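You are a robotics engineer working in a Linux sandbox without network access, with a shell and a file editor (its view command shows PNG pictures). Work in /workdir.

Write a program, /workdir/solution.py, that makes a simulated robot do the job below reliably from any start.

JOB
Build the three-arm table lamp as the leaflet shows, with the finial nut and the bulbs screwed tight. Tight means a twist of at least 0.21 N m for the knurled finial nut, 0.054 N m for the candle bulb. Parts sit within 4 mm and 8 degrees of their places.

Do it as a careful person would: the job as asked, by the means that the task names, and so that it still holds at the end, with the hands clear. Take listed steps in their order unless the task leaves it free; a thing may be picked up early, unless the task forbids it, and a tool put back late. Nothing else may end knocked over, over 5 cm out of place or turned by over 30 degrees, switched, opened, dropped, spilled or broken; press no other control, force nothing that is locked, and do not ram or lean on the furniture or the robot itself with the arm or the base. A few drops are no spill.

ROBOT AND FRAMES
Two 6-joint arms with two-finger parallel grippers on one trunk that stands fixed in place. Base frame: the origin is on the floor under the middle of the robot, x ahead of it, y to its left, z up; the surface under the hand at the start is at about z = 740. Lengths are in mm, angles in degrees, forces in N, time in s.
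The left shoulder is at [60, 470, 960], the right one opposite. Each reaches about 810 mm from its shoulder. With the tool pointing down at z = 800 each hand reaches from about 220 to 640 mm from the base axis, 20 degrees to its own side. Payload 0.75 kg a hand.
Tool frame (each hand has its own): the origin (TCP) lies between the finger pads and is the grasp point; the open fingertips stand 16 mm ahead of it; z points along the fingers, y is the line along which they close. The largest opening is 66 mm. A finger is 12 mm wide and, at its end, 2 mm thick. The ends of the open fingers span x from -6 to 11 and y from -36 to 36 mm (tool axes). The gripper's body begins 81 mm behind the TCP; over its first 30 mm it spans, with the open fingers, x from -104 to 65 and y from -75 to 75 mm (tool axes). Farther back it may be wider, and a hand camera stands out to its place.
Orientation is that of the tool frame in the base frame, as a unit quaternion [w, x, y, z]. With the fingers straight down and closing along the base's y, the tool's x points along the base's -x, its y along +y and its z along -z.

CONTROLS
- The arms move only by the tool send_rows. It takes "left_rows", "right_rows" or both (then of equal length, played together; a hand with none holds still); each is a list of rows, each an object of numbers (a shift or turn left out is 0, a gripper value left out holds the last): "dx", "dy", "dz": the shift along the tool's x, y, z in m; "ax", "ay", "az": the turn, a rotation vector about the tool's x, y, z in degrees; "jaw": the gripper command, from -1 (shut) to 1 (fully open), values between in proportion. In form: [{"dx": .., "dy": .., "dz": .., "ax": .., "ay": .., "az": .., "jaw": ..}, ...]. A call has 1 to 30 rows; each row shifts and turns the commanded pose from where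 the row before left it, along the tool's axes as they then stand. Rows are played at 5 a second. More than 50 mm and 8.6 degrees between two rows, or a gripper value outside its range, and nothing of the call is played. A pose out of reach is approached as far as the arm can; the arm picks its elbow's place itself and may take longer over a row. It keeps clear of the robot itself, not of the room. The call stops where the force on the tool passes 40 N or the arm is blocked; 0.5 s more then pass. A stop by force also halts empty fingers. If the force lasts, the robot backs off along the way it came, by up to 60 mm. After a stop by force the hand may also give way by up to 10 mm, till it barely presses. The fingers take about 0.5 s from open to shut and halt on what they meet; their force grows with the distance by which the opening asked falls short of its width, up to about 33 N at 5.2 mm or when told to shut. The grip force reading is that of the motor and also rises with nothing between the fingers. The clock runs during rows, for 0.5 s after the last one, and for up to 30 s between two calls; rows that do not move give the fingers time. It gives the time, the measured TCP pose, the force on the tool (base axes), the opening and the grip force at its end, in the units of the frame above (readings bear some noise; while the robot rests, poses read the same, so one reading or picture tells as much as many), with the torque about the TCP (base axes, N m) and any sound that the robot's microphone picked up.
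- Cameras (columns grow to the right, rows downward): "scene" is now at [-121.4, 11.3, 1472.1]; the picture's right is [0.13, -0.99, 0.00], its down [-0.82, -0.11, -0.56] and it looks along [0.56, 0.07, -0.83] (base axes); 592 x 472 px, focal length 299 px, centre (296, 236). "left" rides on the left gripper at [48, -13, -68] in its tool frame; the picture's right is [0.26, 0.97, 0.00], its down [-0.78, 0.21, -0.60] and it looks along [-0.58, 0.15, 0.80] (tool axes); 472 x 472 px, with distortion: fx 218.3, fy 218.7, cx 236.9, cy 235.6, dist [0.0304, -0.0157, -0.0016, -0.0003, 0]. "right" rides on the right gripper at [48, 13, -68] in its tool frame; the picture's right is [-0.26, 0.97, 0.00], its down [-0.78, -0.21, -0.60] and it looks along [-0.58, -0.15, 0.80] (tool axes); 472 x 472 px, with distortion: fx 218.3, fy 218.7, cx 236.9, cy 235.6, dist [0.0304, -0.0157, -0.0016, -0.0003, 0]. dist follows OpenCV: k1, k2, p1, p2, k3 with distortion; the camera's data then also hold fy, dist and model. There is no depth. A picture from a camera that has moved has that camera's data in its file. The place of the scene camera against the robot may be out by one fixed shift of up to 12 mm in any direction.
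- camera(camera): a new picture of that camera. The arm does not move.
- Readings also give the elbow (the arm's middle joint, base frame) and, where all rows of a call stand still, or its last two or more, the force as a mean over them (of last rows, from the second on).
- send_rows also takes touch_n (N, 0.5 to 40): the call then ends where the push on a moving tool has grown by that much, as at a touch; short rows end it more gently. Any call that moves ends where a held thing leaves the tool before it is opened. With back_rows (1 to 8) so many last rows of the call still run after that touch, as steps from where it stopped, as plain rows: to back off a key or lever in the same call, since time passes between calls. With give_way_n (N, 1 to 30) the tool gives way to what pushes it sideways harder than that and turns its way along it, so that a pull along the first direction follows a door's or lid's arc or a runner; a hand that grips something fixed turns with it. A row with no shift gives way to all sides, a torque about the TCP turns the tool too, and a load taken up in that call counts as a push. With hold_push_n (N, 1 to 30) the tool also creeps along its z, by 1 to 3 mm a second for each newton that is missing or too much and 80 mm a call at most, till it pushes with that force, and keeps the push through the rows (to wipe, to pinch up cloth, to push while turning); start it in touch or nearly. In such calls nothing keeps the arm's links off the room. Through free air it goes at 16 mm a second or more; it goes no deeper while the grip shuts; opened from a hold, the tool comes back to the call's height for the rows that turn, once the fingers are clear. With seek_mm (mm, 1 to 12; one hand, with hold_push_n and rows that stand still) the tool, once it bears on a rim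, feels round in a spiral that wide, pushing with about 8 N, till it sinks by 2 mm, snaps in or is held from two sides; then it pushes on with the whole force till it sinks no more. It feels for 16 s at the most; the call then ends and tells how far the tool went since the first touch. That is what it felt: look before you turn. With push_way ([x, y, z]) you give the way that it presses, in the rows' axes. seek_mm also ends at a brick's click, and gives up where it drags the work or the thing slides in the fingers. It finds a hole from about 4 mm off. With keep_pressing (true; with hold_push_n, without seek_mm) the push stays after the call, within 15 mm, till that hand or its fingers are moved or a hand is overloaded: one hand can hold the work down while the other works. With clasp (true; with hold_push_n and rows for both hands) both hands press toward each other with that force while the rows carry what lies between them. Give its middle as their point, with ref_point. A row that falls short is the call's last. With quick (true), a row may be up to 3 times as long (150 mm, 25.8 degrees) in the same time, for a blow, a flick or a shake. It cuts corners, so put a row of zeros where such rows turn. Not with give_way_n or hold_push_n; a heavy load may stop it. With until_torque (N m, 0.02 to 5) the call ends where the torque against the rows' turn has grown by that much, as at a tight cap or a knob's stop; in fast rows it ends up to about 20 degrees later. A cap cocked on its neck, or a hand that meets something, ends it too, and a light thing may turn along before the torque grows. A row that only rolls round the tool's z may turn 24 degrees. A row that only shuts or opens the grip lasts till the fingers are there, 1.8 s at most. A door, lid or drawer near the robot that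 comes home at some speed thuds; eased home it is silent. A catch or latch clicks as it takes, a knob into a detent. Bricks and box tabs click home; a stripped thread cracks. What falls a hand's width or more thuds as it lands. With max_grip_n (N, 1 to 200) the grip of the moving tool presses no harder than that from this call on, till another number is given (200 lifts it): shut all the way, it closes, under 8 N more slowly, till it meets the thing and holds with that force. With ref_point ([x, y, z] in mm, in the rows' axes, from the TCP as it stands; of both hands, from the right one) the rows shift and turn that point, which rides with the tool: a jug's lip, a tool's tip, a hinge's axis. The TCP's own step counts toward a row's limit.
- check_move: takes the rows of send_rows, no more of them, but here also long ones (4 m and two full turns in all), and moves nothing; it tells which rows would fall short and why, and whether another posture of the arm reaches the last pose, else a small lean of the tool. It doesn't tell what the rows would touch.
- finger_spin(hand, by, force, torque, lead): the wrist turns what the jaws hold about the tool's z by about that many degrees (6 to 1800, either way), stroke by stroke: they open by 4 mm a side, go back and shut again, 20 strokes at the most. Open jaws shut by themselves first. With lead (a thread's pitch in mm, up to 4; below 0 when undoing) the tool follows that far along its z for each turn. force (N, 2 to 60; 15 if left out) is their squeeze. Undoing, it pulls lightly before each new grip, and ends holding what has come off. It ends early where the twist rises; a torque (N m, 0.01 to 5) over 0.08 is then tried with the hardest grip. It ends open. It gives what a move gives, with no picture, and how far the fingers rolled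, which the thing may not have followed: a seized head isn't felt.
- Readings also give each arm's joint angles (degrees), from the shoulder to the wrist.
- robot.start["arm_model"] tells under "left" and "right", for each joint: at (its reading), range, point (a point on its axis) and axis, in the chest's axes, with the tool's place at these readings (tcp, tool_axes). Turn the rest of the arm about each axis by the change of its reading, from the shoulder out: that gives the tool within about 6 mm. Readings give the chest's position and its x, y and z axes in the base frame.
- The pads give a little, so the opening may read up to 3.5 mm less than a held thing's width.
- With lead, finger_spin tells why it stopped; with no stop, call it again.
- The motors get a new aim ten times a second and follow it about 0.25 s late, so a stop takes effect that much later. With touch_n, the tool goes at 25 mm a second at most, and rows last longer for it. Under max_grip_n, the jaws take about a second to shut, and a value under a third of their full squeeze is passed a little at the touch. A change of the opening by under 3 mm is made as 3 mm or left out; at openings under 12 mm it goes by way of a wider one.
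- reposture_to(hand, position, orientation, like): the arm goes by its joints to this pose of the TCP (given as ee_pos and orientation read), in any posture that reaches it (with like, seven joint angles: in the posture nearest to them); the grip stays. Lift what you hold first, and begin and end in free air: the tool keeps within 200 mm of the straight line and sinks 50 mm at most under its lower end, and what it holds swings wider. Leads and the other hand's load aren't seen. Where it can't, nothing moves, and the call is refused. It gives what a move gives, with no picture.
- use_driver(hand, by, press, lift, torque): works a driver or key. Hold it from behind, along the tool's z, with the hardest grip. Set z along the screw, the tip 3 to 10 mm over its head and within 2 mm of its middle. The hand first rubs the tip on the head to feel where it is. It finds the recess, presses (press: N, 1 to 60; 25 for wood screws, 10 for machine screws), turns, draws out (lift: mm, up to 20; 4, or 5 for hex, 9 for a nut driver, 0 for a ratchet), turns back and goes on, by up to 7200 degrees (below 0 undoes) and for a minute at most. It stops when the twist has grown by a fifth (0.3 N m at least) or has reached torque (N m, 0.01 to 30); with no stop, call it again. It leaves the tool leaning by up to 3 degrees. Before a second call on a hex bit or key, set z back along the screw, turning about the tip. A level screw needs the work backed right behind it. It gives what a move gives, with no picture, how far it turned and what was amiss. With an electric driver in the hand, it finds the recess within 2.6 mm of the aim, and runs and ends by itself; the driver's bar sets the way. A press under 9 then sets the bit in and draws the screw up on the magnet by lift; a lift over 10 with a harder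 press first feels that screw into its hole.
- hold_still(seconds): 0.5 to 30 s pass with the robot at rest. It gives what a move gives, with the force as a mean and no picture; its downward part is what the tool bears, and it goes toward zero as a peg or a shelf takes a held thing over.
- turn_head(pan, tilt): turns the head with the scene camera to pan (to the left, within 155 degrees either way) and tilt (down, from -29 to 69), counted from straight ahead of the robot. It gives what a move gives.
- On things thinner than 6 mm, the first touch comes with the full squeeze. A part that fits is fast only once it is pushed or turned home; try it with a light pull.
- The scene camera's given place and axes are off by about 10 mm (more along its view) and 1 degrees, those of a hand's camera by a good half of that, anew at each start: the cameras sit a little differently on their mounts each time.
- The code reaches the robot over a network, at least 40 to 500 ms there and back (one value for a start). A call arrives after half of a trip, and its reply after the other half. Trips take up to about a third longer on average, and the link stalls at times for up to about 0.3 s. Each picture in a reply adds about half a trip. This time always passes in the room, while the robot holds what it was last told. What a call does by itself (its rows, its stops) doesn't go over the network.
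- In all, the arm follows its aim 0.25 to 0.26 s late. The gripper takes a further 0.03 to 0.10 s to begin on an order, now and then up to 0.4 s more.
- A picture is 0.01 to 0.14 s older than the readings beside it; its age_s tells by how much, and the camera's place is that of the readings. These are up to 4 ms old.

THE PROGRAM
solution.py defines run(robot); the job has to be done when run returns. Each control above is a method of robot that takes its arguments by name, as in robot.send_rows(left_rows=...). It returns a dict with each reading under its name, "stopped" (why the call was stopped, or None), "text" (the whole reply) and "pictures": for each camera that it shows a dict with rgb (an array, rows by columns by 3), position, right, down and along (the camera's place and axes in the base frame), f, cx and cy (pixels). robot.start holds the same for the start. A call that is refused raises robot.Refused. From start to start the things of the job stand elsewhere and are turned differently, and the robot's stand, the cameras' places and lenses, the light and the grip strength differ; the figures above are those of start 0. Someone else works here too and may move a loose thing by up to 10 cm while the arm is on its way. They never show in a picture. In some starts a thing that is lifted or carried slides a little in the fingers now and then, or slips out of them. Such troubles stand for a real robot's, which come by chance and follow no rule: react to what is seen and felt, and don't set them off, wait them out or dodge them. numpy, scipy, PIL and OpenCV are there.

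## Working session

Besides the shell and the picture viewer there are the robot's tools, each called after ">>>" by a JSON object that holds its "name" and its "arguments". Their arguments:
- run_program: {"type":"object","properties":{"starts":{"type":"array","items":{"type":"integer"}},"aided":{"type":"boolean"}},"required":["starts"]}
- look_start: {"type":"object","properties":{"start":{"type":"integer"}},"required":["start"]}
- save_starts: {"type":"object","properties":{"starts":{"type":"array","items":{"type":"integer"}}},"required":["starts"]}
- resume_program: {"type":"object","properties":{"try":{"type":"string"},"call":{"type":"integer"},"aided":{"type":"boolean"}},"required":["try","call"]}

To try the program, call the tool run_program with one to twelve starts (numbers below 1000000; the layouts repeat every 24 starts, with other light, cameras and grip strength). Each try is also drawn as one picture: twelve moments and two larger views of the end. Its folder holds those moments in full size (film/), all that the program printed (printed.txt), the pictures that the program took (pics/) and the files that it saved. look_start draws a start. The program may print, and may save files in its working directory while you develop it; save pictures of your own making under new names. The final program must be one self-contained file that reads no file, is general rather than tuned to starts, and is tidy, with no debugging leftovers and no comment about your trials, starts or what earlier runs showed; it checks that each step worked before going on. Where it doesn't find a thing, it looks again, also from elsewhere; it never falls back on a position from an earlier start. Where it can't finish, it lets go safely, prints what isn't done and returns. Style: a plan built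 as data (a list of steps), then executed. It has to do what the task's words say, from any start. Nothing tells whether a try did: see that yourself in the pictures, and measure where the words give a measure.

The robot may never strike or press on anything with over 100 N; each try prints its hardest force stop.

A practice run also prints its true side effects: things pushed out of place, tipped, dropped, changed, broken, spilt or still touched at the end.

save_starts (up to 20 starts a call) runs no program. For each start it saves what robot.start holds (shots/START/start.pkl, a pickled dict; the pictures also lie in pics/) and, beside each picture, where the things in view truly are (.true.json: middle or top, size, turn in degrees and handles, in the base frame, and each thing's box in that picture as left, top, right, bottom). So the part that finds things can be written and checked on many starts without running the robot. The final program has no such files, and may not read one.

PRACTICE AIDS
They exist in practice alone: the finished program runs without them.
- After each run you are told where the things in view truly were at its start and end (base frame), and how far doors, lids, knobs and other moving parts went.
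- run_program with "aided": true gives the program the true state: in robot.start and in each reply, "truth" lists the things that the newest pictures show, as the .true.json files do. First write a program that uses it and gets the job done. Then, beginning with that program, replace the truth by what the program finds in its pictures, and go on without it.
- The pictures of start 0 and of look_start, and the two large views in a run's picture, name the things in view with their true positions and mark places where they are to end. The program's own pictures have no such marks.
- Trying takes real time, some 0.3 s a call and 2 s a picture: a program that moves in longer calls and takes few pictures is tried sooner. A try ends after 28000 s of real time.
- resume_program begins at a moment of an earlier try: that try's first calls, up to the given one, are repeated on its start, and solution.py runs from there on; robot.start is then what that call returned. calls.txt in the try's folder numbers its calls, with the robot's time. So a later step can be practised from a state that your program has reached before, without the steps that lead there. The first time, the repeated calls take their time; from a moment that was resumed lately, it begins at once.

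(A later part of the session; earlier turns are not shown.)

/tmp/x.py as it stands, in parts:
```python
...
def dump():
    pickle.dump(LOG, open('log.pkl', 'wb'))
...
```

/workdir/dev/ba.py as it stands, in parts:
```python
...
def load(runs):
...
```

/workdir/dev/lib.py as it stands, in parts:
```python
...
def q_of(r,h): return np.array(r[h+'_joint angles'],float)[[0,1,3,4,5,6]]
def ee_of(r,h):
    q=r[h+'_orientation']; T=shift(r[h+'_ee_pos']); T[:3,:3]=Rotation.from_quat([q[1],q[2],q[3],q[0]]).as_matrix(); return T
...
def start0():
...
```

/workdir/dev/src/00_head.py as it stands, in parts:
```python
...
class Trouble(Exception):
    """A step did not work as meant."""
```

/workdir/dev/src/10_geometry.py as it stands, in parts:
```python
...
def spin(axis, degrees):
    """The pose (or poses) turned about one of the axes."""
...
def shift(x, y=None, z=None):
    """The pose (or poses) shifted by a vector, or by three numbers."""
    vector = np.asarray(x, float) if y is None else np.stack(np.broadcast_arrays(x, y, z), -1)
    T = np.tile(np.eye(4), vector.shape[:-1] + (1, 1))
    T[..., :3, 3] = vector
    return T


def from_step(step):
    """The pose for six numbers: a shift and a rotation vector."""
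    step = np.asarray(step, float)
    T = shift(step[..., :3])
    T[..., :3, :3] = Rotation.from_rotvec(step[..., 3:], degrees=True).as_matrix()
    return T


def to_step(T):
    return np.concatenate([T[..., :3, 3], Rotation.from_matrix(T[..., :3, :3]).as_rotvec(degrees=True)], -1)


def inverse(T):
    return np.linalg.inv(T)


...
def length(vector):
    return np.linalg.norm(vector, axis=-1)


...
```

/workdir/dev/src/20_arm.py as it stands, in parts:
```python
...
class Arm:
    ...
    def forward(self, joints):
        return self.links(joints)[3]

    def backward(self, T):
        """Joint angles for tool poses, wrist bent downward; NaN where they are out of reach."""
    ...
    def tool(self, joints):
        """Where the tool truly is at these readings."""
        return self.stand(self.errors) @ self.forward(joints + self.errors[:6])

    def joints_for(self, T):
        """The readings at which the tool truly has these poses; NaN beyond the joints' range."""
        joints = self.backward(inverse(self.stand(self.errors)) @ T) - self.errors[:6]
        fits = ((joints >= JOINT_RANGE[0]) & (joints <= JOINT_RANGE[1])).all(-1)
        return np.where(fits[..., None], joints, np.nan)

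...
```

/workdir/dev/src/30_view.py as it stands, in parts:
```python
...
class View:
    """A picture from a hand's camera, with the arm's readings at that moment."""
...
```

View /workdir/dev/a.png

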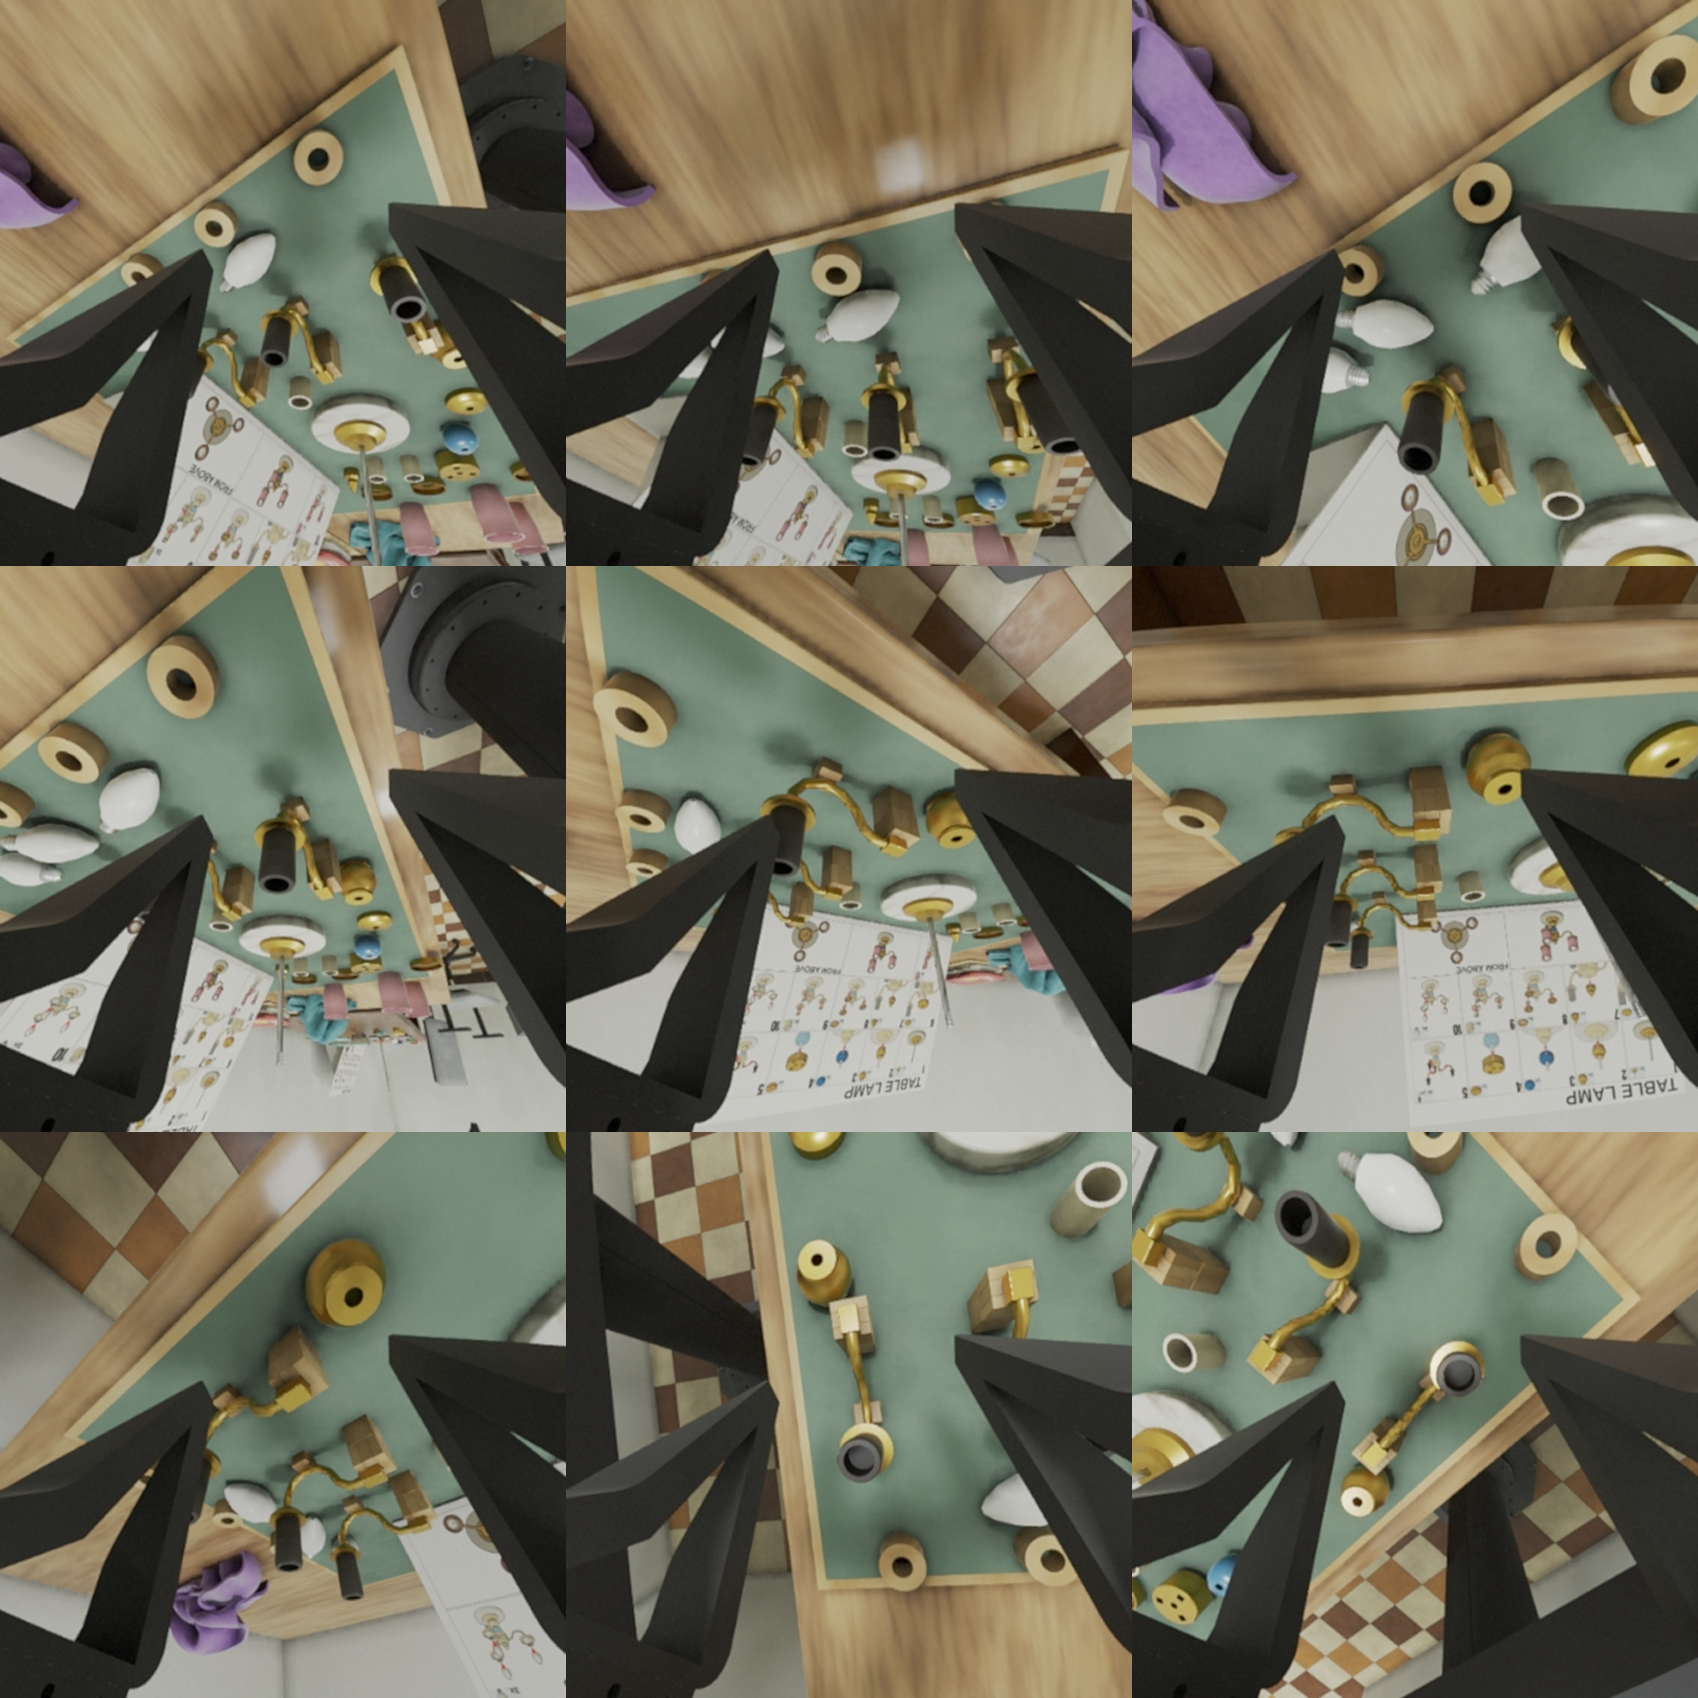

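```bash
cd /workdir/dev; cat /workdir/runs/008_start0/pics/055_right.json; echo; head -12 /workdir/runs/008_start0/calls.txt; cat > t20.py <<'E'
from lib import *
L=pickle.load(open('/workdir/runs/006_start0/log.pkl','rb'))
k=0
for i,e in enumerate(L):
    if e['name'] in('send_rows','hold_still') and i>130:
        r=e['r']; h='left' if 'left_rows' in e['kw'] or e['name']=='hold_still' else 'right'
        a=Arm(h); T=shift(e['cmd'][h][0]); T[:3,:3]=e['cmd'][h][1]
        print(i,e['name'],h,r['clock'],len(e['kw'].get(h+'_rows',[])),T[:3,3].round(1),ee_of(r,h)[:3,3]-T[:3,3],a.backward(ee_of(r,h))-a.backward(T),r[h+'_wrist_force'])
        k+=1
        if k>45: break
print(L[5]['r']['text'][:1500])
E
OPENBLAS_NUM_THREADS=1 python3 t20.py
```

```text
{"position": [378.6, -420.3, 961.0], "right": [-0.7964, 0.6047, 0.0056], "down": [0.5067, 0.6623, 0.5519], "along": [0.33, 0.4423, -0.8339], "f": 218.3, "cx": 236.9, "cy": 235.6, "fy": 218.7, "dist": [0.0304, -0.0157, -0.0016, -0.0003, 0], "model": "radial", "age_s": 0.034}
1 1.0 s send_rows
2 5.7 s send_rows
3 7.4 s hold_still
4 8.0 s camera
5 10.3 s send_rows
6 12.4 s hold_still
7 13.0 s camera
8 13.8 s camera
9 16.3 s send_rows
10 18.4 s hold_still
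11 18.9 s camera
12 19.7 s camera
131 send_rows right 189.4 1 [ 380. -200.  975.] [-2.4 -1.1 -7.6] [-0.09  0.39  0.93  0.4  -0.49 -0.09] [-0.6, -0.9, -2.4]
132 hold_still left 192.5 0 [ 200.  420. 1050.] [-1.2 -0.4 -2.1] [-0.18 -0.51  0.65  0.36 -0.52 -0.27] [-0.5, 0.1, 0.2]
133 hold_still left 195.5 0 [ 200.  420. 1050.] [-1.2 -0.4 -2.1] [-0.18 -0.51  0.65  0.36 -0.52 -0.27] [-0.1, -0.1, 0.7]
134 hold_still left 198.6 0 [ 200.  420. 1050.] [-1.2 -0.4 -2.1] [-0.18 -0.51  0.65  0.36 -0.52 -0.27] [-0.2, 0.9, 0.1]
135 send_rows right 201.4 9 [ 200. -420. 1050.] [0.4 0.2 0.7] [-1.05 -0.27  0.    0.8  -0.24 -1.33] [2.0, 1.6, 1.7]
136 send_rows left 204.6 10 [356.7 116.  988.6] [-1.77  3.86 -0.91] [-0.01 -0.46  0.78 -0.45  0.12  0.2 ] [-3.9, 4.2, -1.4]
138 send_rows left 207.5 5 [ 342.4  -16.5 1026.8] [-4.04 -0.87  1.7 ] [ 0.39 -0.   -0.38  0.11  0.65 -0.35] [-3.5, 8.9, -2.4]
140 send_rows left 210.5 6 [316.  169.9 982. ] [ 4.78 -5.79 -4.6 ] [ 0.26  1.97 -1.69 -0.48  0.36 -0.01] [4.0, -4.5, 0.1]
142 send_rows left 215.1 13 [ 527.8  193.5 1021.9] [-2.59  1.58  0.78] [-0.04 -0.65  0.91  0.03 -0.09 -0.07] [-7.3, 3.3, -1.8]
144 send_rows left 219.5 12 [444.2 279.3 970.5] [ 0.27 -3.1  -5.77] [ 0.07  0.96 -0.22  0.66 -0.08 -0.5 ] [6.6, -3.7, 0.5]
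146 send_rows left 222.4 5 [287.9 406.5 980.5] [ 1.78 -2.03  1.93] [-0.18  0.38 -0.67  0.68  0.28 -0.34] [2.7, -1.2, 0.8]
148 send_rows left 226.7 13 [ 262.   -10.7 1032. ] [-1.93  3.35  1.  ] [ 0.37 -0.58  0.51 -0.99  0.37  0.5 ] [-4.1, 5.6, -2.7]
150 send_rows left 231.0 12 [385.9 371.4 988.1] [-1.81 -4.58 -4.76] [ 0.65  0.46  0.38  0.34 -0.41  1.08] [5.1, -1.6, 0.0]
152 send_rows left 234.7 9 [358.4  46.9 985. ] [-2.94  0.82  1.09] [ 0.34 -0.64  0.88 -0.32 -0.33  0.05] [-5.0, 6.8, -1.7]
154 send_rows left 238.3 8 [336.1 178.2 998.8] [ 3.13 -2.24 -5.58] [ 0.22  0.99 -0.56 -0.47 -0.45 -0.02] [5.8, -5.3, -0.7]
156 send_rows left 241.9 8 [ 320.4  202.7 1030. ] [-0.82 -0.99 -7.78] [ 0.05  0.6   0.79  0.27 -0.67  0.59] [0.6, -0.9, -2.9]
158 send_rows left 245.0 6 [273.9 345.9 968.1] [-0.65 -3.07 -1.26] [ 0.53  0.32  0.09  0.27 -0.44  0.37] [2.2, -1.9, 0.7]
160 send_rows left 248.2 7 [507.2 279.1 976.9] [-2.37 -1.27 -0.27] [-0.01 -0.35  0.49  0.71 -0.21  0.2 ] [-4.4, 3.3, -1.6]
162 send_rows left 252.4 11 [441.9 123.6 978.7] [-2.25  1.46 -0.89] [ 0.12 -0.36  0.77 -0.12 -0.09  0.03] [-5.3, 5.5, -2.0]
164 send_rows left 254.8 3 [ 392.1  194.7 1013.6] [ 0.38 -5.34 -9.53] [ 0.59  1.28 -0.05 -0.28 -0.68  0.71] [6.6, -7.3, 0.5]
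166 send_rows left 259.3 13 [ 329.3  292.9 1008.4] [ 0.5   0.14 -0.36] [ 0.03  0.2  -0.17 -0.24  0.16  0.03] [4.5, -2.6, 1.0]
168 send_rows left 262.7 7 [311.3 216.3 975.8] [-2.15  1.13 -0.81] [ 0.27 -0.43  0.65 -0.33 -0.32  0.43] [-3.2, 3.1, -1.5]
170 send_rows left 265.4 4 [303.6 220.3 975.9] [-1.17  1.1   0.92] [-0.04 -0.56  0.47  0.17 -0.28  0.09] [-2.2, 4.9, -0.9]
172 send_rows left 268.6 6 [ 264.4  223.2 1024.9] [-0.31 -1.97 -2.16] [ 0.2   0.58 -0.21  0.01  0.04  0.17] [2.1, -5.6, -0.7]
174 send_rows left 272.9 12 [507.2 419.6 982.5] [-3.52 -0.72 -3.07] [-0.   -0.2   0.78  0.38 -0.08  0.19] [-5.0, 0.8, -1.3]
176 send_rows left 276.1 7 [ 333.7  232.7 1004. ] [ 3.75 -1.24 -4.55] [ 0.    0.87 -0.28 -0.23 -0.6  -0.16] [5.9, -3.4, 0.5]
178 send_rows left 279.0 5 [ 448.7  375.9 1007.5] [-0.29 -4.47 -2.83] [ 0.32  0.22  0.19  0.62 -0.45  0.42] [-5.8, 1.9, -2.4]
180 send_rows left 281.8 5 [380. 200. 975.] [ 4.7 -1.9  3.6] [-0.05  0.45 -1.35 -0.35  0.43 -0.36] [-0.2, 0.4, 2.4]
181 send_rows left 283.3 2 [ 326.1  163.2 1026.4] [ 4.34 -0.99 -9.03] [-0.01  1.67 -0.61 -0.68  0.11  0.09] [1.3, -0.2, -2.7]
182 send_rows left 284.8 2 [380. 200. 975.] [ 3.  -3.6  5.8] [ 0.03  0.17 -1.38  0.17  0.49  0.34] [0.4, 0.2, 2.5]
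184 send_rows left 287.2 2 [423.9 245.6 927.1] [ 1.15 -2.42  3.79] [ 0.04 -0.04 -0.74  0.33  0.44  0.22] [1.0, -0.8, 1.9]
185 send_rows left 288.8 2 [380. 200. 975.] [ -2.8   2.4 -10.7] [ 0.21  0.58  1.28 -0.45 -0.64  0.15] [0.6, -0.8, -2.8]
187 send_rows left 291.2 2 [ 326.1  163.2 1026.4] [ 0.04 -0.09 -8.73] [ 0.26  0.99  0.29 -0.51 -0.08  0.06] [0.4, -0.1, -2.7]
188 send_rows left 292.7 2 [380. 200. 975.] [-0.7 -2.3  5.8] [ 0.22 -0.35 -0.63  0.17  0.52  0.39] [1.0, 0.2, 2.0]
190 send_rows left 295.0 2 [423.9 245.6 927.1] [-0.55 -4.12  4.49] [ 0.36 -0.15 -0.71  0.34  0.56  0.53] [-0.5, -0.9, 1.7]
191 send_rows left 296.5 2 [380. 200. 975.] [-0.2  3.9 -7.9] [-0.33  0.54  0.78 -0.14 -0.25 -0.56] [0.2, -0.8, -3.6]
193 send_rows left 300.2 9 [ 200.  420. 1050.] [ 1.7 -2.5  0.6] [ 0.37  0.02 -0.12  0.24 -0.59  0.27] [2.3, -1.0, 1.1]
clock: 12.6
left_ee_pos: [199.7, 419.3, 1048.0]
left_orientation: [0.003, 0.001, 1.0, -0.004]
left_wrist_force: [1.9, -1.3, 0.3]
left_torque: [0.03, -0.09, -0.01]
left_gripper_width: 66.0
left_gripper_force: 0.1
left_joint angles: [19.5, -41.0, 0.0, 126.7, 0.3, 93.9, 19.3]
left_elbow: [-83.0, 520.9, 1224.8]
right_ee_pos: [300.3, 15.8, 987.7]
right_orientation: [0.21, 0.06, 0.976, 0.004]
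right_wrist_force: [-2.8, -7.0, -1.7]
right_torque: [0.08, 0.06, 0.04]
right_gripper_width: 66.0
right_gripper_force: 0.0
right_joint angles: [72.0, 33.3, 0.0, 58.3, -23.4, 82.3, 81.0]
right_elbow: [126.0, -266.1, 1178.0]
right joints allow a turn about the tool's z of: [90.0, -250.0]
chest position: [-0.1, -0.1, 959.9]
chest axes: [[1.0, 0.0, 0.0], [0.0, 1.0, 0.0], [0.0, 0.0, 1.0]]
head pan, tilt: [7.5, 55.9]
```

```bash
cd /workdir/dev; cat > src/50_hand.py <<'E'


# ------------------------------------------------------------------ moving a hand

FULL_OPENING = 66.0


def between(start, end, shares):
    """Poses on the straight way from one pose to another."""
    step = to_step(inverse(start) @ end)
    return start @ from_step(np.multiply.outer(shares, step))


class Hand:
    """Drives one arm.  Its joints stick, so each is aimed a little beyond where it should go."""

    def __init__(self, robot, side):
        self.robot, self.side, self.arm = robot, side, Arm(side)
        self.drag = np.array([0.25, 0.6, 0.45, 0.4, 0.35, 0.3])  # how far each joint trails its aim
        self.way = np.zeros(6)                                   # the way each joint last went
        self.gear_play = np.zeros(6)                             # between the motors and the links
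        self.read(robot.start)
        self.aim = self.motors.copy()

    def read(self, reply):
        w, *vector = reply[self.side + "_orientation"]
        T = shift(reply[self.side + "_ee_pos"])
        T[:3, :3] = Rotation.from_quat([*vector, w]).as_matrix()
        self.motors = self.arm.backward(T)
        self.opening = reply[self.side + "_gripper_width"]
        self.force = np.array(reply[self.side + "_wrist_force"])
        self.torque = np.array(reply[self.side + "_torque"])
        return reply

    @property
    def joints(self):
        return self.motors + self.gear_play

    @property
    def pose(self):
        return self.arm.tool(self.joints)

    def look(self):
        picture = self.robot.camera(camera=self.side)["pictures"][self.side]
        camera = shift(picture["position"])
        camera[:3, :3] = Rotation.from_matrix(np.array([picture[key] for key in ("right", "down", "along")]).T).as_matrix()
        self.gear_play = self.arm.backward(camera @ inverse(self.arm.given_mount)) - self.motors
        return View(self.arm, picture, self.joints, self.opening)

    def send(self, aims, jaw=None, **options):
        """Plays one row for each set of joint aims."""
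        poses = self.arm.forward(np.vstack([self.aim, aims]))
        steps = to_step(inverse(poses[:-1]) @ poses[1:]) * ([0.001] * 3 + [1] * 3)
        rows = [dict(zip(("dx", "dy", "dz", "ax", "ay", "az"), map(float, step))) for step in steps]
        if jaw is not None:
            rows[0]["jaw"] = float(jaw)
        for first in range(0, len(rows), 30):
            reply = self.read(self.robot.send_rows(**{self.side + "_rows": rows[first:first + 30]}, **options))
            self.aim = aims[first:first + 30][-1].copy()
            if reply["stopped"]:
                break
        return reply

    def follow(self, path, speed=1.0, jaw=None, rest=1):
        """Goes along a list of joint angles, gently at both ends."""
        path = np.vstack([self.joints, path])
        poses = self.arm.forward(path)
        steps = to_step(inverse(poses[:-1]) @ poses[1:])
        cost = np.maximum(length(steps[:, :3]) / 34, length(steps[:, 3:]) / 7) / speed + 1e-6
        reach = np.r_[0, np.cumsum(cost)]
        count = int(reach[-1]) + 4
        pace = np.minimum(1, np.minimum(np.arange(1, count + 1) / 2, np.arange(count, 0, -1) ** 2 / 12))
        marks = np.cumsum(pace) / pace.sum() * reach[-1]
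        rows = np.stack([np.interp(marks, reach, column) for column in path.T], 1)
        here, way = path[0], self.way.copy()
        centre, aims = self.aim - here - way * self.drag, []
        for row, after in zip([path[0], *rows], [*rows, rows[-1]]):
            ahead = after if aims else rows[min(2, count - 1)]
            way = np.where(np.abs(ahead - here) > 0.015, np.sign(ahead - here), way)
            here = np.where((row - here) * way > 0, row, here)
            aims.append(here + centre + way * self.drag)
        before, self.way = self.way, way
        reply = self.send(np.array(aims + aims[-1:] * rest), jaw)
        self.miss, self.flipped = self.joints - path[-1], before * way < 0
        return reply

    def line(self, T):
        """Joint angles along the straight way to a pose."""
        step = to_step(inverse(self.pose) @ T)
        count = int(max(length(step[:3]) / 5, length(step[3:]) / 2)) + 1
        return self.arm.joints_for(between(self.pose, T, np.arange(1, count + 1) / count))

    def glide(self, T, speed=0.5, **options):
        path = self.line(T)
        if np.isnan(path).any():
            raise Trouble("out of reach")
        return self.follow(path, speed, **options)

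    def swing(self, joints, speed=1.0, **options):
        return self.follow(np.linspace(self.joints, joints, 30)[1:], speed, **options)

    def set_jaw(self, opening, **options):
        return self.send(np.tile(self.aim, (3, 1)), np.clip(opening / FULL_OPENING * 2 - 1, -1, 1), **options)
E
cat > harness.py <<'E'
exec(open('/workdir/dev/lib.py').read())
import json, traceback
class Spy:
    def __init__(s,robot): s.r=robot; s.start=robot.start; s.Refused=robot.Refused; s.log=[dict(name='start',kw={},r=robot.start)]; s.n=0; s.last=robot.start
    def __getattr__(s,name):
        f=getattr(s.r,name)
        def call(**kw):
            r=f(**kw); s.n+=1
            if 'left_ee_pos' in r: s.last=r
            s.log.append(dict(name=name,kw=kw,r=r,last={k:v for k,v in s.last.items() if k not in('pictures','truth','text')})); return r
        return call
OUT=None
def say(*a):
    print(*a,file=OUT,flush=True)
def tool_at(p,yaw=0,tilt=0,towards=0):
    """tool pointing down, x along bearing yaw; leaning so that the fingers point along bearing `towards`"""
    return shift(p)@spin(Z,towards)@spin(Y,-tilt)@spin(Z,yaw-towards)@spin(X,180)
def cal0(hands):
    for h,(e,l,b) in zip(hands,pickle.load(open('/workdir/dev/cal0.pkl','rb'))): h.arm.errors,h.arm.level,h.arm.balance=e,l,b
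def run(robot):
    global OUT
    OUT=open('out.txt','w'); spy=Spy(robot)
    try: experiment(spy)
    except Exception: say(traceback.format_exc()); print(traceback.format_exc()[-600:])
    pickle.dump(spy.log,open('log.pkl','wb'))
E
cat > t21.py <<'E'
from lib import *
arms,W,V,truth=start0()
pickle.dump([(a.errors,a.level,a.balance) for a in arms],open('cal0.pkl','wb'))
for a in arms: print(a.errors,to_step(a.level))
E
OPENBLAS_NUM_THREADS=1 python3 t21.py
cat > ../solution.py <<'E'
exec(open('/workdir/dev/harness.py').read())
def experiment(robot):
    L,R=hands=[Hand(robot,s) for s in('left','right')]; cal0(hands)
    rng=np.random.default_rng(0)
    def rep(tag,h,T):
        e0=to_step(inverse(T)@h.pose); m0=h.motors.copy(); h.look(); e=to_step(inverse(T)@h.pose)
        say(robot.n,tag,robot.last['clock'],'err',e,'dq',h.joints-h.arm.joints_for(T),'way',h.way.astype(int),'flip',h.flipped.astype(int),'play',h.gear_play)
    for k in range(5):
        T=tool_at([390+rng.uniform(-60,60),560+rng.uniform(-80,80),rng.uniform(860,960)],180+rng.uniform(-90,90),rng.uniform(0,20),rng.uniform(-90,90))
        L.swing(L.arm.joints_for(T)); rep('swing',L,T)
        for i in range(3): L.glide(T); rep('fix',L,T)
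        for d in ([0,0,-10],[0,0,5],[1,0,0],[0,0,-30]):
            T=shift(d)@T; L.glide(T,0.2); rep(str(d),L,T)
        L.read(robot.hold_still(seconds=5)); rep('wait',L,T)
E
```

```text
[0.36 0.33 0.46]
[-1.95  0.15  0.59  2.88 -0.09  0.55 -4.31  1.29  8.24  0.15  0.07  0.05  0.72  0.69  1.6  -0.25 -0.36] [-9.14  2.7   2.33 -0.14  0.21 -1.19]
[ 2.43 -0.21 -0.6  -3.9  -3.71 -0.73 -0.49 -4.05 -0.57  0.01 -0.16 -0.11  0.04 -0.74 -1.97 -0.32  0.43] [-9.14  2.7   2.33 -0.14  0.21 -1.19]
```

>>> {"name": "run_program", "arguments": {"starts": [0], "aided": true}}

```text
start 0: the program ran to its end; ended at 180 s after 90 calls; force stops 0; side effects: none; picture: runs/009_start0/film.png
truly, at the start (base frame, mm): lamp foot middle [513.0, -50.0, 829.0], turned -90.0 degrees; brass stem middle [365.0, -169.0, 767.0], turned 66.0 degrees; china bead middle [400.0, 21.0, 764.0], turned -114.0 degrees; lamp hub middle [423.0, 100.0, 762.0], turned -90.0 degrees; hub cover middle [373.0, -42.0, 756.0], turned -90.0 degrees; lamp arm middle [383.0, -262.0, 800.0], turned -90.0 degrees; drip pan middle [329.0, 180.0, 755.0], turned 77.0 degrees; candle sleeve middle [541.0, 77.0, 763.0], turned 12.0 degrees; tulip shade middle [408.0, 246.0, 783.0], turned 79.0 degrees; lamp arm middle [478.0, -262.0, 800.0], turned -90.0 degrees; drip pan middle [488.0, 188.0, 755.0], turned -90.0 degrees; candle sleeve middle [488.0, 91.0, 763.0], turned 56.0 degrees; tulip shade middle [380.0, 382.0, 774.0], turned -44.0 degrees; lamp arm middle [573.0, -262.0, 800.0], turned -90.0 degrees; drip pan middle [583.0, 188.0, 755.0], turned -90.0 degrees; candle sleeve middle [543.0, -159.0, 763.0], turned -45.0 degrees
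truly, at the end (base frame, mm): lamp foot middle [513.0, -50.0, 829.0], turned -90.0 degrees; brass stem middle [365.0, -169.0, 767.0], turned 66.0 degrees; china bead middle [400.0, 21.0, 764.0], turned -114.0 degrees; lamp hub middle [423.0, 100.0, 762.0], turned -90.0 degrees; hub cover middle [373.0, -42.0, 756.0], turned -90.0 degrees; lamp arm middle [383.0, -262.0, 800.0], turned -90.0 degrees; drip pan middle [329.0, 180.0, 755.0], turned 77.0 degrees; candle sleeve middle [541.0, 77.0, 763.0], turned 12.0 degrees; tulip shade middle [408.0, 246.0, 783.0], turned 79.0 degrees; lamp arm middle [478.0, -262.0, 800.0], turned -90.0 degrees; drip pan middle [488.0, 188.0, 755.0], turned -90.0 degrees; candle sleeve middle [488.0, 91.0, 763.0], turned 56.0 degrees; tulip shade middle [380.0, 382.0, 774.0], turned -44.0 degrees; lamp arm middle [573.0, -262.0, 800.0], turned -90.0 degrees; drip pan middle [583.0, 188.0, 755.0], turned -90.0 degrees; candle sleeve middle [543.0, -159.0, 763.0], turned -45.0 degrees
```

```bash
cd /workdir/runs/009_start0; cat out.txt | sed 's/  */ /g' | cut -c1-210
```

```text
2 swing 4.6 err [-2.9 -3.27 3.32 0.38 -0.36 0.15] dq [ 0.13 0.27 0.58 0.34 -0.51 -0.02] way [-1 1 1 -1 -1 -1] flip [0 0 0 0 0 0] play [ 0.01 0.1 0.22 -0.39 -0.18 0.33]
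4 fix 7.7 err [ 2.27 1.18 -1.24 -0.01 0.1 -0.15] dq [-0.27 -0.1 -0.32 0.01 0.33 -0.24] way [-1 -1 -1 -1 1 1] flip [0 1 1 0 1 1] play [ 0.04 0.11 0.09 -0.25 -0.1 0.13]
6 fix 10.8 err [-1.87 -0.02 1.53 -0.16 0.09 0.01] dq [ 0.3 0.24 0.19 -0.34 -0.43 0.63] way [ 1 1 1 -1 -1 1] flip [1 1 1 0 1 0] play [-0. 0.11 0.17 -0.26 -0.19 0.16]
8 fix 13.8 err [-0.74 -0.11 -2.08 0.33 -0.41 0.01] dq [-0.02 -0.17 -0.32 0.84 0.63 -0.73] way [-1 -1 -1 1 1 -1] flip [1 1 1 1 1 1] play [ 0.05 0.14 0.05 -0.29 0.03 0.26]
10 [0, 0, -10] 17.1 err [ 1.33 0.16 2.7 -0.17 0.17 -0.29] dq [-0.25 0.29 0.2 -0.51 -0.63 0.55] way [-1 1 1 -1 -1 1] flip [0 1 1 1 1 1] play [ 0.01 0.1 0.15 -0.34 -0.09 0.19]
12 [0, 0, 5] 20.3 err [-1.87 0.26 -3.24 -0.08 -0.15 0.15] dq [ 0.39 -0.39 -0.13 0.35 0.46 -0.16] way [ 1 -1 -1 1 1 -1] flip [1 1 1 1 1 1] play [ 0.01 0.1 0.15 -0.24 -0.13 0.17]
14 [1, 0, 0] 23.3 err [ 1.91 1.62 0.86 -0.1 -0.1 -0.03] dq [-0.43 0.18 -0.25 0.1 -0.2 -0.47] way [-1 1 -1 -1 -1 1] flip [1 1 0 1 1 1] play [-0.02 0.08 0.16 -0.28 -0.15 0.09]
16 [0, 0, -30] 27.2 err [-3.9 -1.7 0.25 -0.23 0.1 0.65] dq [ 0.73 -0.04 0.53 -0.49 -0.4 0.56] way [ 1 1 1 -1 -1 1] flip [1 0 1 0 0 0] play [ 0.05 0.15 0.16 -0.3 -0.08 0.28]
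18 wait 34.2 err [-3.78 -2.73 0.94 -0.09 0.09 0.67] dq [ 0.68 -0.01 0.67 -0.48 -0.45 0.53] way [ 1 1 1 -1 -1 1] flip [1 0 1 0 0 0] play [ 0.05 0.17 0.1 -0.36 0.04 0.37]
20 swing 42.1 err [-0.63 1.37 -2.12 0.39 1.36 -0.12] dq [-0.93 0.22 -0.4 1.12 1.1 -1.08] way [-1 -1 -1 1 1 1] flip [1 1 1 1 1 0] play [-0.19 0.13 0.02 0.15 0.06 -0.41]
22 fix 45.1 err [-0.63 0.96 3. -0.34 -0.44 -0.07] dq [ 0.23 0.1 0.42 -0.5 -0.63 0.34] way [ 1 -1 1 -1 -1 1] flip [1 0 1 1 1 0] play [-0.14 0.05 0.13 0.13 -0.07 -0.29]
24 fix 48.2 err [ 0.56 -1.4 -2.73 0.28 0.47 0.17] dq [-0.18 0.02 -0.54 0.49 0.68 -0.37] way [-1 -1 -1 1 1 -1] flip [1 0 1 1 1 1] play [-0.23 0.03 0.16 0.24 -0.11 -0.38]
26 fix 51.2 err [-1.4 2.68 1.63 -0.34 -0.49 -0.12] dq [-0.05 -0.12 0.51 -0.59 -0.48 0.18] way [ 1 -1 1 -1 -1 1] flip [1 0 1 1 1 1] play [-0.14 0.04 0.19 0.09 -0.14 -0.22]
28 [0, 0, -10] 54.5 err [ 2.46 -2.79 1.84 0.24 0.48 0.45] dq [ 0.34 0.27 -0.07 0.62 -0.09 -0.4 ] way [ 1 1 1 1 -1 -1] flip [0 1 0 1 0 1] play [-0.12 0.03 0.2 0.2 -0.13 -0.35]
30 [0, 0, 5] 57.9 err [-3.5 1.92 -2.32 -0.37 -0.19 -0.28] dq [-0.45 0.13 -0.5 -0.54 0.58 0.11] way [-1 -1 -1 -1 1 1] flip [1 1 1 1 1 1] play [-0.16 0.04 0.1 0.08 -0.1 -0.32]
32 [1, 0, 0] 60.9 err [ 2.25 -1.96 0.29 0.43 0. 0.23] dq [ 0.3 -0.2 0.22 0.38 -0.39 -0.07] way [ 1 -1 1 1 -1 -1] flip [1 0 1 1 1 1] play [-0.23 0.07 0.13 0.23 -0.12 -0.41]
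34 [0, 0, -30] 64.8 err [-0.35 0.57 0.7 0.15 0.09 -0.36] dq [-0.15 0.01 0.2 0.19 -0.21 0.09] way [-1 1 1 1 -1 -1] flip [1 1 0 0 0 0] play [-0.14 0.07 0.2 0.14 -0.18 -0.32]
36 wait 71.6 err [-0.21 1.09 1.36 0.1 0.17 -0.43] dq [-0.18 0.05 0.3 0.23 -0.24 0.08] way [-1 1 1 1 -1 -1] flip [1 1 0 0 0 0] play [-0.15 0.04 0.2 0.15 -0.15 -0.28]
38 swing 78.6 err [ 0.48 3.23 -4.44 -0.93 0.1 0.52] dq [ 0.01 -0.63 -0.17 -0.79 0.07 0.01] way [ 1 -1 1 -1 -1 -1] flip [1 1 0 1 0 0] play [-0.04 -0.02 0.17 -0.13 -0.03 0.01]
40 fix 81.7 err [-1.84 -2.55 0.28 0.16 -0.45 -0.29] dq [ 0.23 -0.17 0.37 0.55 -0.3 0.13] way [ 1 1 1 1 -1 -1] flip [0 1 0 1 0 0] play [ 0.05 -0.01 0.22 -0.22 -0.15 0.17]
42 fix 84.8 err [ 1.38 1.62 -0.74 0.19 0.37 0.11] dq [-0.22 0.16 -0.47 -0.18 0.66 -0.21] way [-1 1 -1 -1 1 -1] flip [1 0 1 1 1 0] play [ 0.02 0.12 0.07 -0.22 -0.01 0.04]
44 fix 87.9 err [-2.88 -0.6 -0.59 -0.16 -0.31 -0.66] dq [ 0.4 -0.08 -0. 0.09 -0.2 0.97] way [ 1 -1 1 1 -1 1] flip [1 1 1 1 1 1] play [ 0.09 -0.03 0.24 -0.34 -0.14 0.23]
46 [0, 0, -10] 91.2 err [ 3.27 2.38 1.37 -0.32 0.6 0.73] dq [-0.32 0.26 -0.06 -0.87 -0.15 -0.38] way [-1 1 1 -1 -1 -1] flip [1 1 0 1 0 1] play [ 0.01 0.03 0.19 -0.34 -0.13 0.13]
48 [0, 0, 5] 94.4 err [-2.86 -1.94 -1.84 0.44 -0.2 -0.58] dq [ 0.39 -0.14 -0.24 0.45 0.67 0.62] way [ 1 -1 -1 1 1 1] flip [1 1 1 1 1 1] play [ 0.02 0.04 0.07 -0.2 0.05 0.16]
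50 [1, 0, 0] 97.5 err [ 2.64 1.49 2.3 -0.19 0. 0.96] dq [-0.52 0.23 0.22 0.04 -0.64 -1.46] way [-1 1 1 -1 -1 -1] flip [1 1 1 1 1 1] play [-0.04 0.07 0.18 -0.18 -0.04 -0.01]
52 [0, 0, -30] 101.5 err [-1.77 -0.25 -0.87 -0.31 -0.15 -0.18] dq [ 0.33 -0.19 0.1 -0.24 -0.23 0.68] way [ 1 1 1 -1 -1 1] flip [1 0 0 0 0 1] play [ 0.03 0.05 0.2 -0.34 -0.15 0.27]
54 wait 108.3 err [-1.27 -1.21 -0.1 -0.18 -0.06 -0.1 ] dq [ 0.34 -0.13 0.23 -0.26 -0.27 0.64] way [ 1 1 1 -1 -1 1] flip [1 0 0 0 0 1] play [ 0.03 0.1 0.07 -0.35 0.07 0.28]
56 swing 112.1 err [-0.26 2.25 -1.64 -0.38 -0.21 0.08] dq [-0.11 -0.21 -0.22 0.3 -0.01 -0.46] way [-1 -1 1 -1 -1 -1] flip [1 1 0 0 0 1] play [-0.01 0.13 0.11 -0.3 -0.08 0.15]
58 fix 115.2 err [-1.39 -3.37 3.75 0.59 0.05 -0.31] dq [ 0.33 0.62 0.3 -0.07 -0.3 0.76] way [ 1 1 1 -1 -1 1] flip [1 1 0 0 0 1] play [-0.06 0.12 0.11 -0.26 -0.1 0.1 ]
60 fix 118.3 err [-0.12 1.34 -3.29 0.01 -0.2 -0.41] dq [-0.13 -0.47 -0.35 0.55 0.76 -0.23] way [-1 -1 -1 1 1 -1] flip [1 1 1 1 1 1] play [-0.02 0.01 0.18 -0.41 -0.16 0.26]
62 fix 121.4 err [-1.06 -0.1 0.93 0.06 0.09 0.31] dq [ 0.27 0.24 -0.05 -0.27 -0.08 0.19] way [ 1 1 1 -1 -1 1] flip [1 1 1 1 1 1] play [ 0.04 0.13 0.11 -0.43 -0.07 0.36]
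64 [0, 0, -10] 124.7 err [ 1.99 -0.2 1.12 0.03 0.22 -0.1 ] dq [-0.27 0.17 0.09 -0.33 -0.19 0.13] way [-1 1 1 -1 -1 1] flip [1 0 0 0 0 0] play [-0. 0.15 0.22 -0.36 -0.31 0.32]
66 [0, 0, 5] 127.8 err [-2.21 0.8 -3.09 -0.16 -0.36 -0.05] dq [ 0.24 -0.53 -0.16 0.6 0.45 -0.27] way [ 1 -1 -1 1 1 -1] flip [1 1 1 1 1 1] play [-0.01 0.1 0.12 -0.33 -0.12 0.27]
68 [1, 0, 0] 131.0 err [ 1.21 2.79 0.68 -0.59 0.03 -0.41] dq [-0.27 0.18 -0.1 -0.29 -0.66 0.4 ] way [-1 1 -1 -1 -1 1] flip [1 1 0 1 1 1] play [-0.09 0.04 0.16 -0.14 -0.17 -0.01]
70 [0, 0, -30] 135.0 err [-0.65 -4.17 1.32 0.6 0.17 0.6 ] dq [ 0.33 0.13 0.38 -0.25 0.16 -0.02] way [ 1 1 1 -1 -1 1] flip [1 0 1 0 0 0] play [-0.02 0.1 0.13 -0.36 -0.09 0.27]
72 wait 141.8 err [-0.57 -4.98 1.89 0.71 0.17 0.63] dq [ 0.32 0.21 0.47 -0.21 0.09 -0.08] way [ 1 1 1 -1 -1 1] flip [1 0 1 0 0 0] play [ 0.02 0.12 0.12 -0.34 -0.16 0.27]
74 swing 149.4 err [-1.78 1.41 -2.53 0.42 0.57 -0.71] dq [-0.78 -0.64 0.21 1.02 0.05 -0.67] way [ 1 -1 -1 1 1 1] flip [0 1 1 1 1 0] play [-0.07 -0.07 0.2 0.13 -0.22 -0.23]
76 fix 152.4 err [-1.69 -2.82 0.72 0.2 -0.43 0.18] dq [ 0.04 0.42 -0.41 -0.49 -0.27 0.14] way [ 1 1 -1 -1 -1 1] flip [0 1 0 1 1 0] play [-0.09 -0.07 0.23 0.09 -0.29 -0.2 ]
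78 fix 155.6 err [ 0.09 2.93 -0.32 -0.34 0.13 0.2 ] dq [-0.13 -0.3 0.33 0.12 0.32 -0.4 ] way [-1 -1 1 1 1 -1] flip [1 1 1 1 1 1] play [-0.15 -0.08 0.22 0.23 -0.11 -0.37]
80 fix 158.8 err [-0.4 -1.48 0.21 0.1 -0.34 -0.14] dq [ 0.19 0.19 -0.18 -0.45 -0.13 0.59] way [ 1 1 -1 -1 -1 1] flip [1 1 1 1 1 1] play [-0.21 -0.06 0.21 0.24 -0.22 -0.31]
82 [0, 0, -10] 162.1 err [1.44 0.9 1.61 0.04 0.57 0.13] dq [-0.17 0.05 0.31 0.73 -0.32 -0.71] way [-1 1 1 1 -1 -1] flip [1 0 1 1 0 1] play [-0.16 -0.01 0.19 0.16 -0.13 -0.31]
84 [0, 0, 5] 165.4 err [-0.58 -0.1 -2.8 -0.02 -0.4 -0.03] dq [ 0.2 -0.31 -0.21 -0.5 0.5 0.47] way [ 1 -1 -1 -1 1 1] flip [1 1 1 1 1 1] play [-0.14 0.05 0.09 0.15 -0.09 -0.33]
86 [1, 0, 0] 168.5 err [-0.47 -2.19 1.13 0.2 -0.03 -0.11] dq [-0.03 0.37 -0.25 0. -0.33 0.1 ] way [-1 1 -1 1 -1 -1] flip [1 1 0 1 1 1] play [-0.19 0.01 0.13 0.24 -0.12 -0.27]
88 [0, 0, -30] 172.3 err [-2.02 2.21 1.05 -0.59 -0.23 -0.32] dq [-0.25 0.15 0.03 -0.37 0.35 0.33] way [-1 1 1 -1 -1 1] flip [0 0 1 1 0 1] play [-0.18 0.03 0.19 0.28 -0.21 -0.34]
90 wait 179.3 err [-1.6 3.28 1.94 -0.74 -0.19 -0.31] dq [-0.24 0.18 0.21 -0.36 0.3 0.36] way [-1 1 1 -1 -1 1] flip [0 0 1 1 0 1] play [-0.18 -0.06 0.28 0.24 -0.3 -0.32]
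```

```bash
cd /workdir/dev; cat > ../solution.py <<'E'
exec(open('/workdir/dev/harness.py').read())
def experiment(robot):
    L,R=hands=[Hand(robot,s) for s in('left','right')]; cal0(hands)
    T=tool_at([400,520,930],180,0,0)
    L.swing(L.arm.joints_for(T)); q0=L.aim.copy(); D=[]
    def step(d,rows=1,pic=True,wait=0):
        r=L.send(np.tile(q0+d,(rows,1))); m=L.motors.copy()
        if wait: L.read(robot.hold_still(seconds=wait))
        if pic: L.look()
        D.append((robot.last['clock'],np.broadcast_to(d,6).copy(),m-q0,L.motors-q0,L.joints-q0,q_of(robot.last,'left')-q0,L.force,L.torque))
    for d in np.r_[np.arange(0,1.6,.2),np.arange(1.6,-1.6,-.2),np.arange(-1.6,1.7,.2)]: step(d)
    for d in (0,1,0,-1,1,-1,2,-2,0,.5,0,-.5,0): step(d,wait=1.5)
    for d in (1.5,):
        step(d)
        for k in range(6): step(d,wait=4)
    pickle.dump((q0,D),open('D.pkl','wb'))
E
```

```text
(no output)
```

>>> {"name": "run_program", "arguments": {"starts": [0,3]}}

```text
start 0: the program ran to its end; ended at 120 s after 102 calls; force stops 0; side effects: none; picture: runs/010_start0/film.png
truly, at the start (base frame, mm): lamp foot middle [513.0, -50.0, 829.0], turned -90.0 degrees; brass stem middle [365.0, -169.0, 767.0], turned 66.0 degrees; china bead middle [400.0, 21.0, 764.0], turned -114.0 degrees; lamp hub middle [423.0, 100.0, 762.0], turned -90.0 degrees; hub cover middle [373.0, -42.0, 756.0], turned -90.0 degrees; lamp arm middle [383.0, -262.0, 800.0], turned -90.0 degrees; drip pan middle [329.0, 180.0, 755.0], turned 77.0 degrees; candle sleeve middle [541.0, 77.0, 763.0], turned 12.0 degrees; tulip shade middle [408.0, 246.0, 783.0], turned 79.0 degrees; lamp arm middle [478.0, -262.0, 800.0], turned -90.0 degrees; drip pan middle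 [488.0, 188.0, 755.0], turned -90.0 degrees; candle sleeve middle [488.0, 91.0, 763.0], turned 56.0 degrees; tulip shade middle [380.0, 382.0, 774.0], turned -44.0 degrees; lamp arm middle [573.0, -262.0, 800.0], turned -90.0 degrees; drip pan middle [583.0, 188.0, 755.0], turned -90.0 degrees; candle sleeve middle [543.0, -159.0, 763.0], turned -45.0 degrees
truly, at the end (base frame, mm): lamp foot middle [513.0, -50.0, 829.0], turned -90.0 degrees; brass stem middle [365.0, -169.0, 767.0], turned 66.0 degrees; china bead middle [400.0, 21.0, 764.0], turned -114.0 degrees; lamp hub middle [423.0, 100.0, 762.0], turned -90.0 degrees; hub cover middle [373.0, -42.0, 756.0], turned -90.0 degrees; lamp arm middle [383.0, -262.0, 800.0], turned -90.0 degrees; drip pan middle [329.0, 180.0, 755.0], turned 77.0 degrees; candle sleeve middle [541.0, 77.0, 763.0], turned 12.0 degrees; tulip shade middle [408.0, 246.0, 783.0], turned 79.0 degrees; lamp arm middle [478.0, -262.0, 800.0], turned -90.0 degrees; drip pan middle [488.0, 188.0, 755.0], turned -90.0 degrees; candle sleeve middle [488.0, 91.0, 763.0], turned 56.0 degrees; tulip shade middle [380.0, 382.0, 774.0], turned -44.0 degrees; lamp arm middle [573.0, -262.0, 800.0], turned -90.0 degrees; drip pan middle [583.0, 188.0, 755.0], turned -90.0 degrees; candle sleeve middle [543.0, -159.0, 763.0], turned -45.0 degrees
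=L.send(np.tile(q0+d,(rows,1))); m=L.motors.copy()
  File "/workdir/dev/src/50_hand.py", line 58, in send
    reply = self.read(self.robot.send_rows(**{self.side + "_rows": rows[first:first + 30]}, **options))
                      ~~~~~~~~~~~~~~~~~~~~^^^^^^^^^^^^^^^^^^^^^^^^^^^^^^^^^^^^^^^^^^^^^^^^^^^^^^^^^^^^
  File "<string>", line 8, in call
           ~~~~~~~~~~~~^^
Refused: row 1 steps farther than a row can; nothing moved

start 3: the program ran to its end; ended at 83 s after 102 calls; force stops 0; side effects: none; picture: runs/010_start3/film.png
truly, at the start (base frame, mm): lamp foot middle [534.0, -45.0, 829.0], turned -91.0 degrees; brass stem middle [403.0, -163.0, 767.0], turned -8.0 degrees; china bead middle [396.0, 43.0, 764.0], turned -91.0 degrees; lamp hub middle [447.0, 107.0, 762.0], turned -91.0 degrees; hub cover middle [395.0, -34.0, 756.0], turned -91.0 degrees; lamp arm middle [400.0, -254.0, 800.0], turned -91.0 degrees; drip pan middle [358.0, 185.0, 755.0], turned -66.0 degrees; candle sleeve middle [537.0, 105.0, 763.0], turned -91.0 degrees; tulip shade middle [367.0, 292.0, 783.0], turned 155.0 degrees; lamp arm middle [495.0, -256.0, 800.0], turned -91.0 degrees; drip pan middle [514.0, 194.0, 755.0], turned -91.0 degrees; candle sleeve middle [631.0, 33.0, 763.0], turned -91.0 degrees; tulip shade middle [487.0, 392.0, 767.0], turned -3.0 degrees; lamp arm middle [590.0, -258.0, 800.0], turned -91.0 degrees; drip pan middle [594.0, 190.0, 755.0], turned -99.0 degrees; candle sleeve middle [537.0, -151.0, 763.0], turned -148.0 degrees
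truly, at the end (base frame, mm): lamp foot middle [534.0, -45.0, 829.0], turned -91.0 degrees; brass stem middle [403.0, -163.0, 767.0], turned -8.0 degrees; china bead middle [396.0, 43.0, 764.0], turned -91.0 degrees; lamp hub middle [447.0, 107.0, 762.0], turned -91.0 degrees; hub cover middle [395.0, -34.0, 756.0], turned -91.0 degrees; lamp arm middle [400.0, -254.0, 800.0], turned -91.0 degrees; drip pan middle [358.0, 185.0, 755.0], turned -66.0 degrees; candle sleeve middle [537.0, 105.0, 763.0], turned -91.0 degrees; tulip shade middle [367.0, 292.0, 783.0], turned 155.0 degrees; lamp arm middle [495.0, -256.0, 800.0], turned -91.0 degrees; drip pan middle [514.0, 194.0, 755.0], turned -91.0 degrees; candle sleeve middle [631.0, 33.0, 763.0], turned -91.0 degrees; tulip shade middle [487.0, 392.0, 767.0], turned -3.0 degrees; lamp arm middle [590.0, -258.0, 800.0], turned -91.0 degrees; drip pan middle [594.0, 190.0, 755.0], turned -99.0 degrees; candle sleeve middle [537.0, -151.0, 763.0], turned -148.0 degrees
=L.send(np.tile(q0+d,(rows,1))); m=L.motors.copy()
  File "/workdir/dev/src/50_hand.py", line 58, in send
    reply = self.read(self.robot.send_rows(**{self.side + "_rows": rows[first:first + 30]}, **options))
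                      ~~~~~~~~~~~~~~~~~~~~^^^^^^^^^^^^^^^^^^^^^^^^^^^^^^^^^^^^^^^^^^^^^^^^^^^^^^^^^^^^
  File "<string>", line 8, in call
           ~~~~~~~~~~~~^^
Refused: row 1 steps farther than a row can; nothing moved
```

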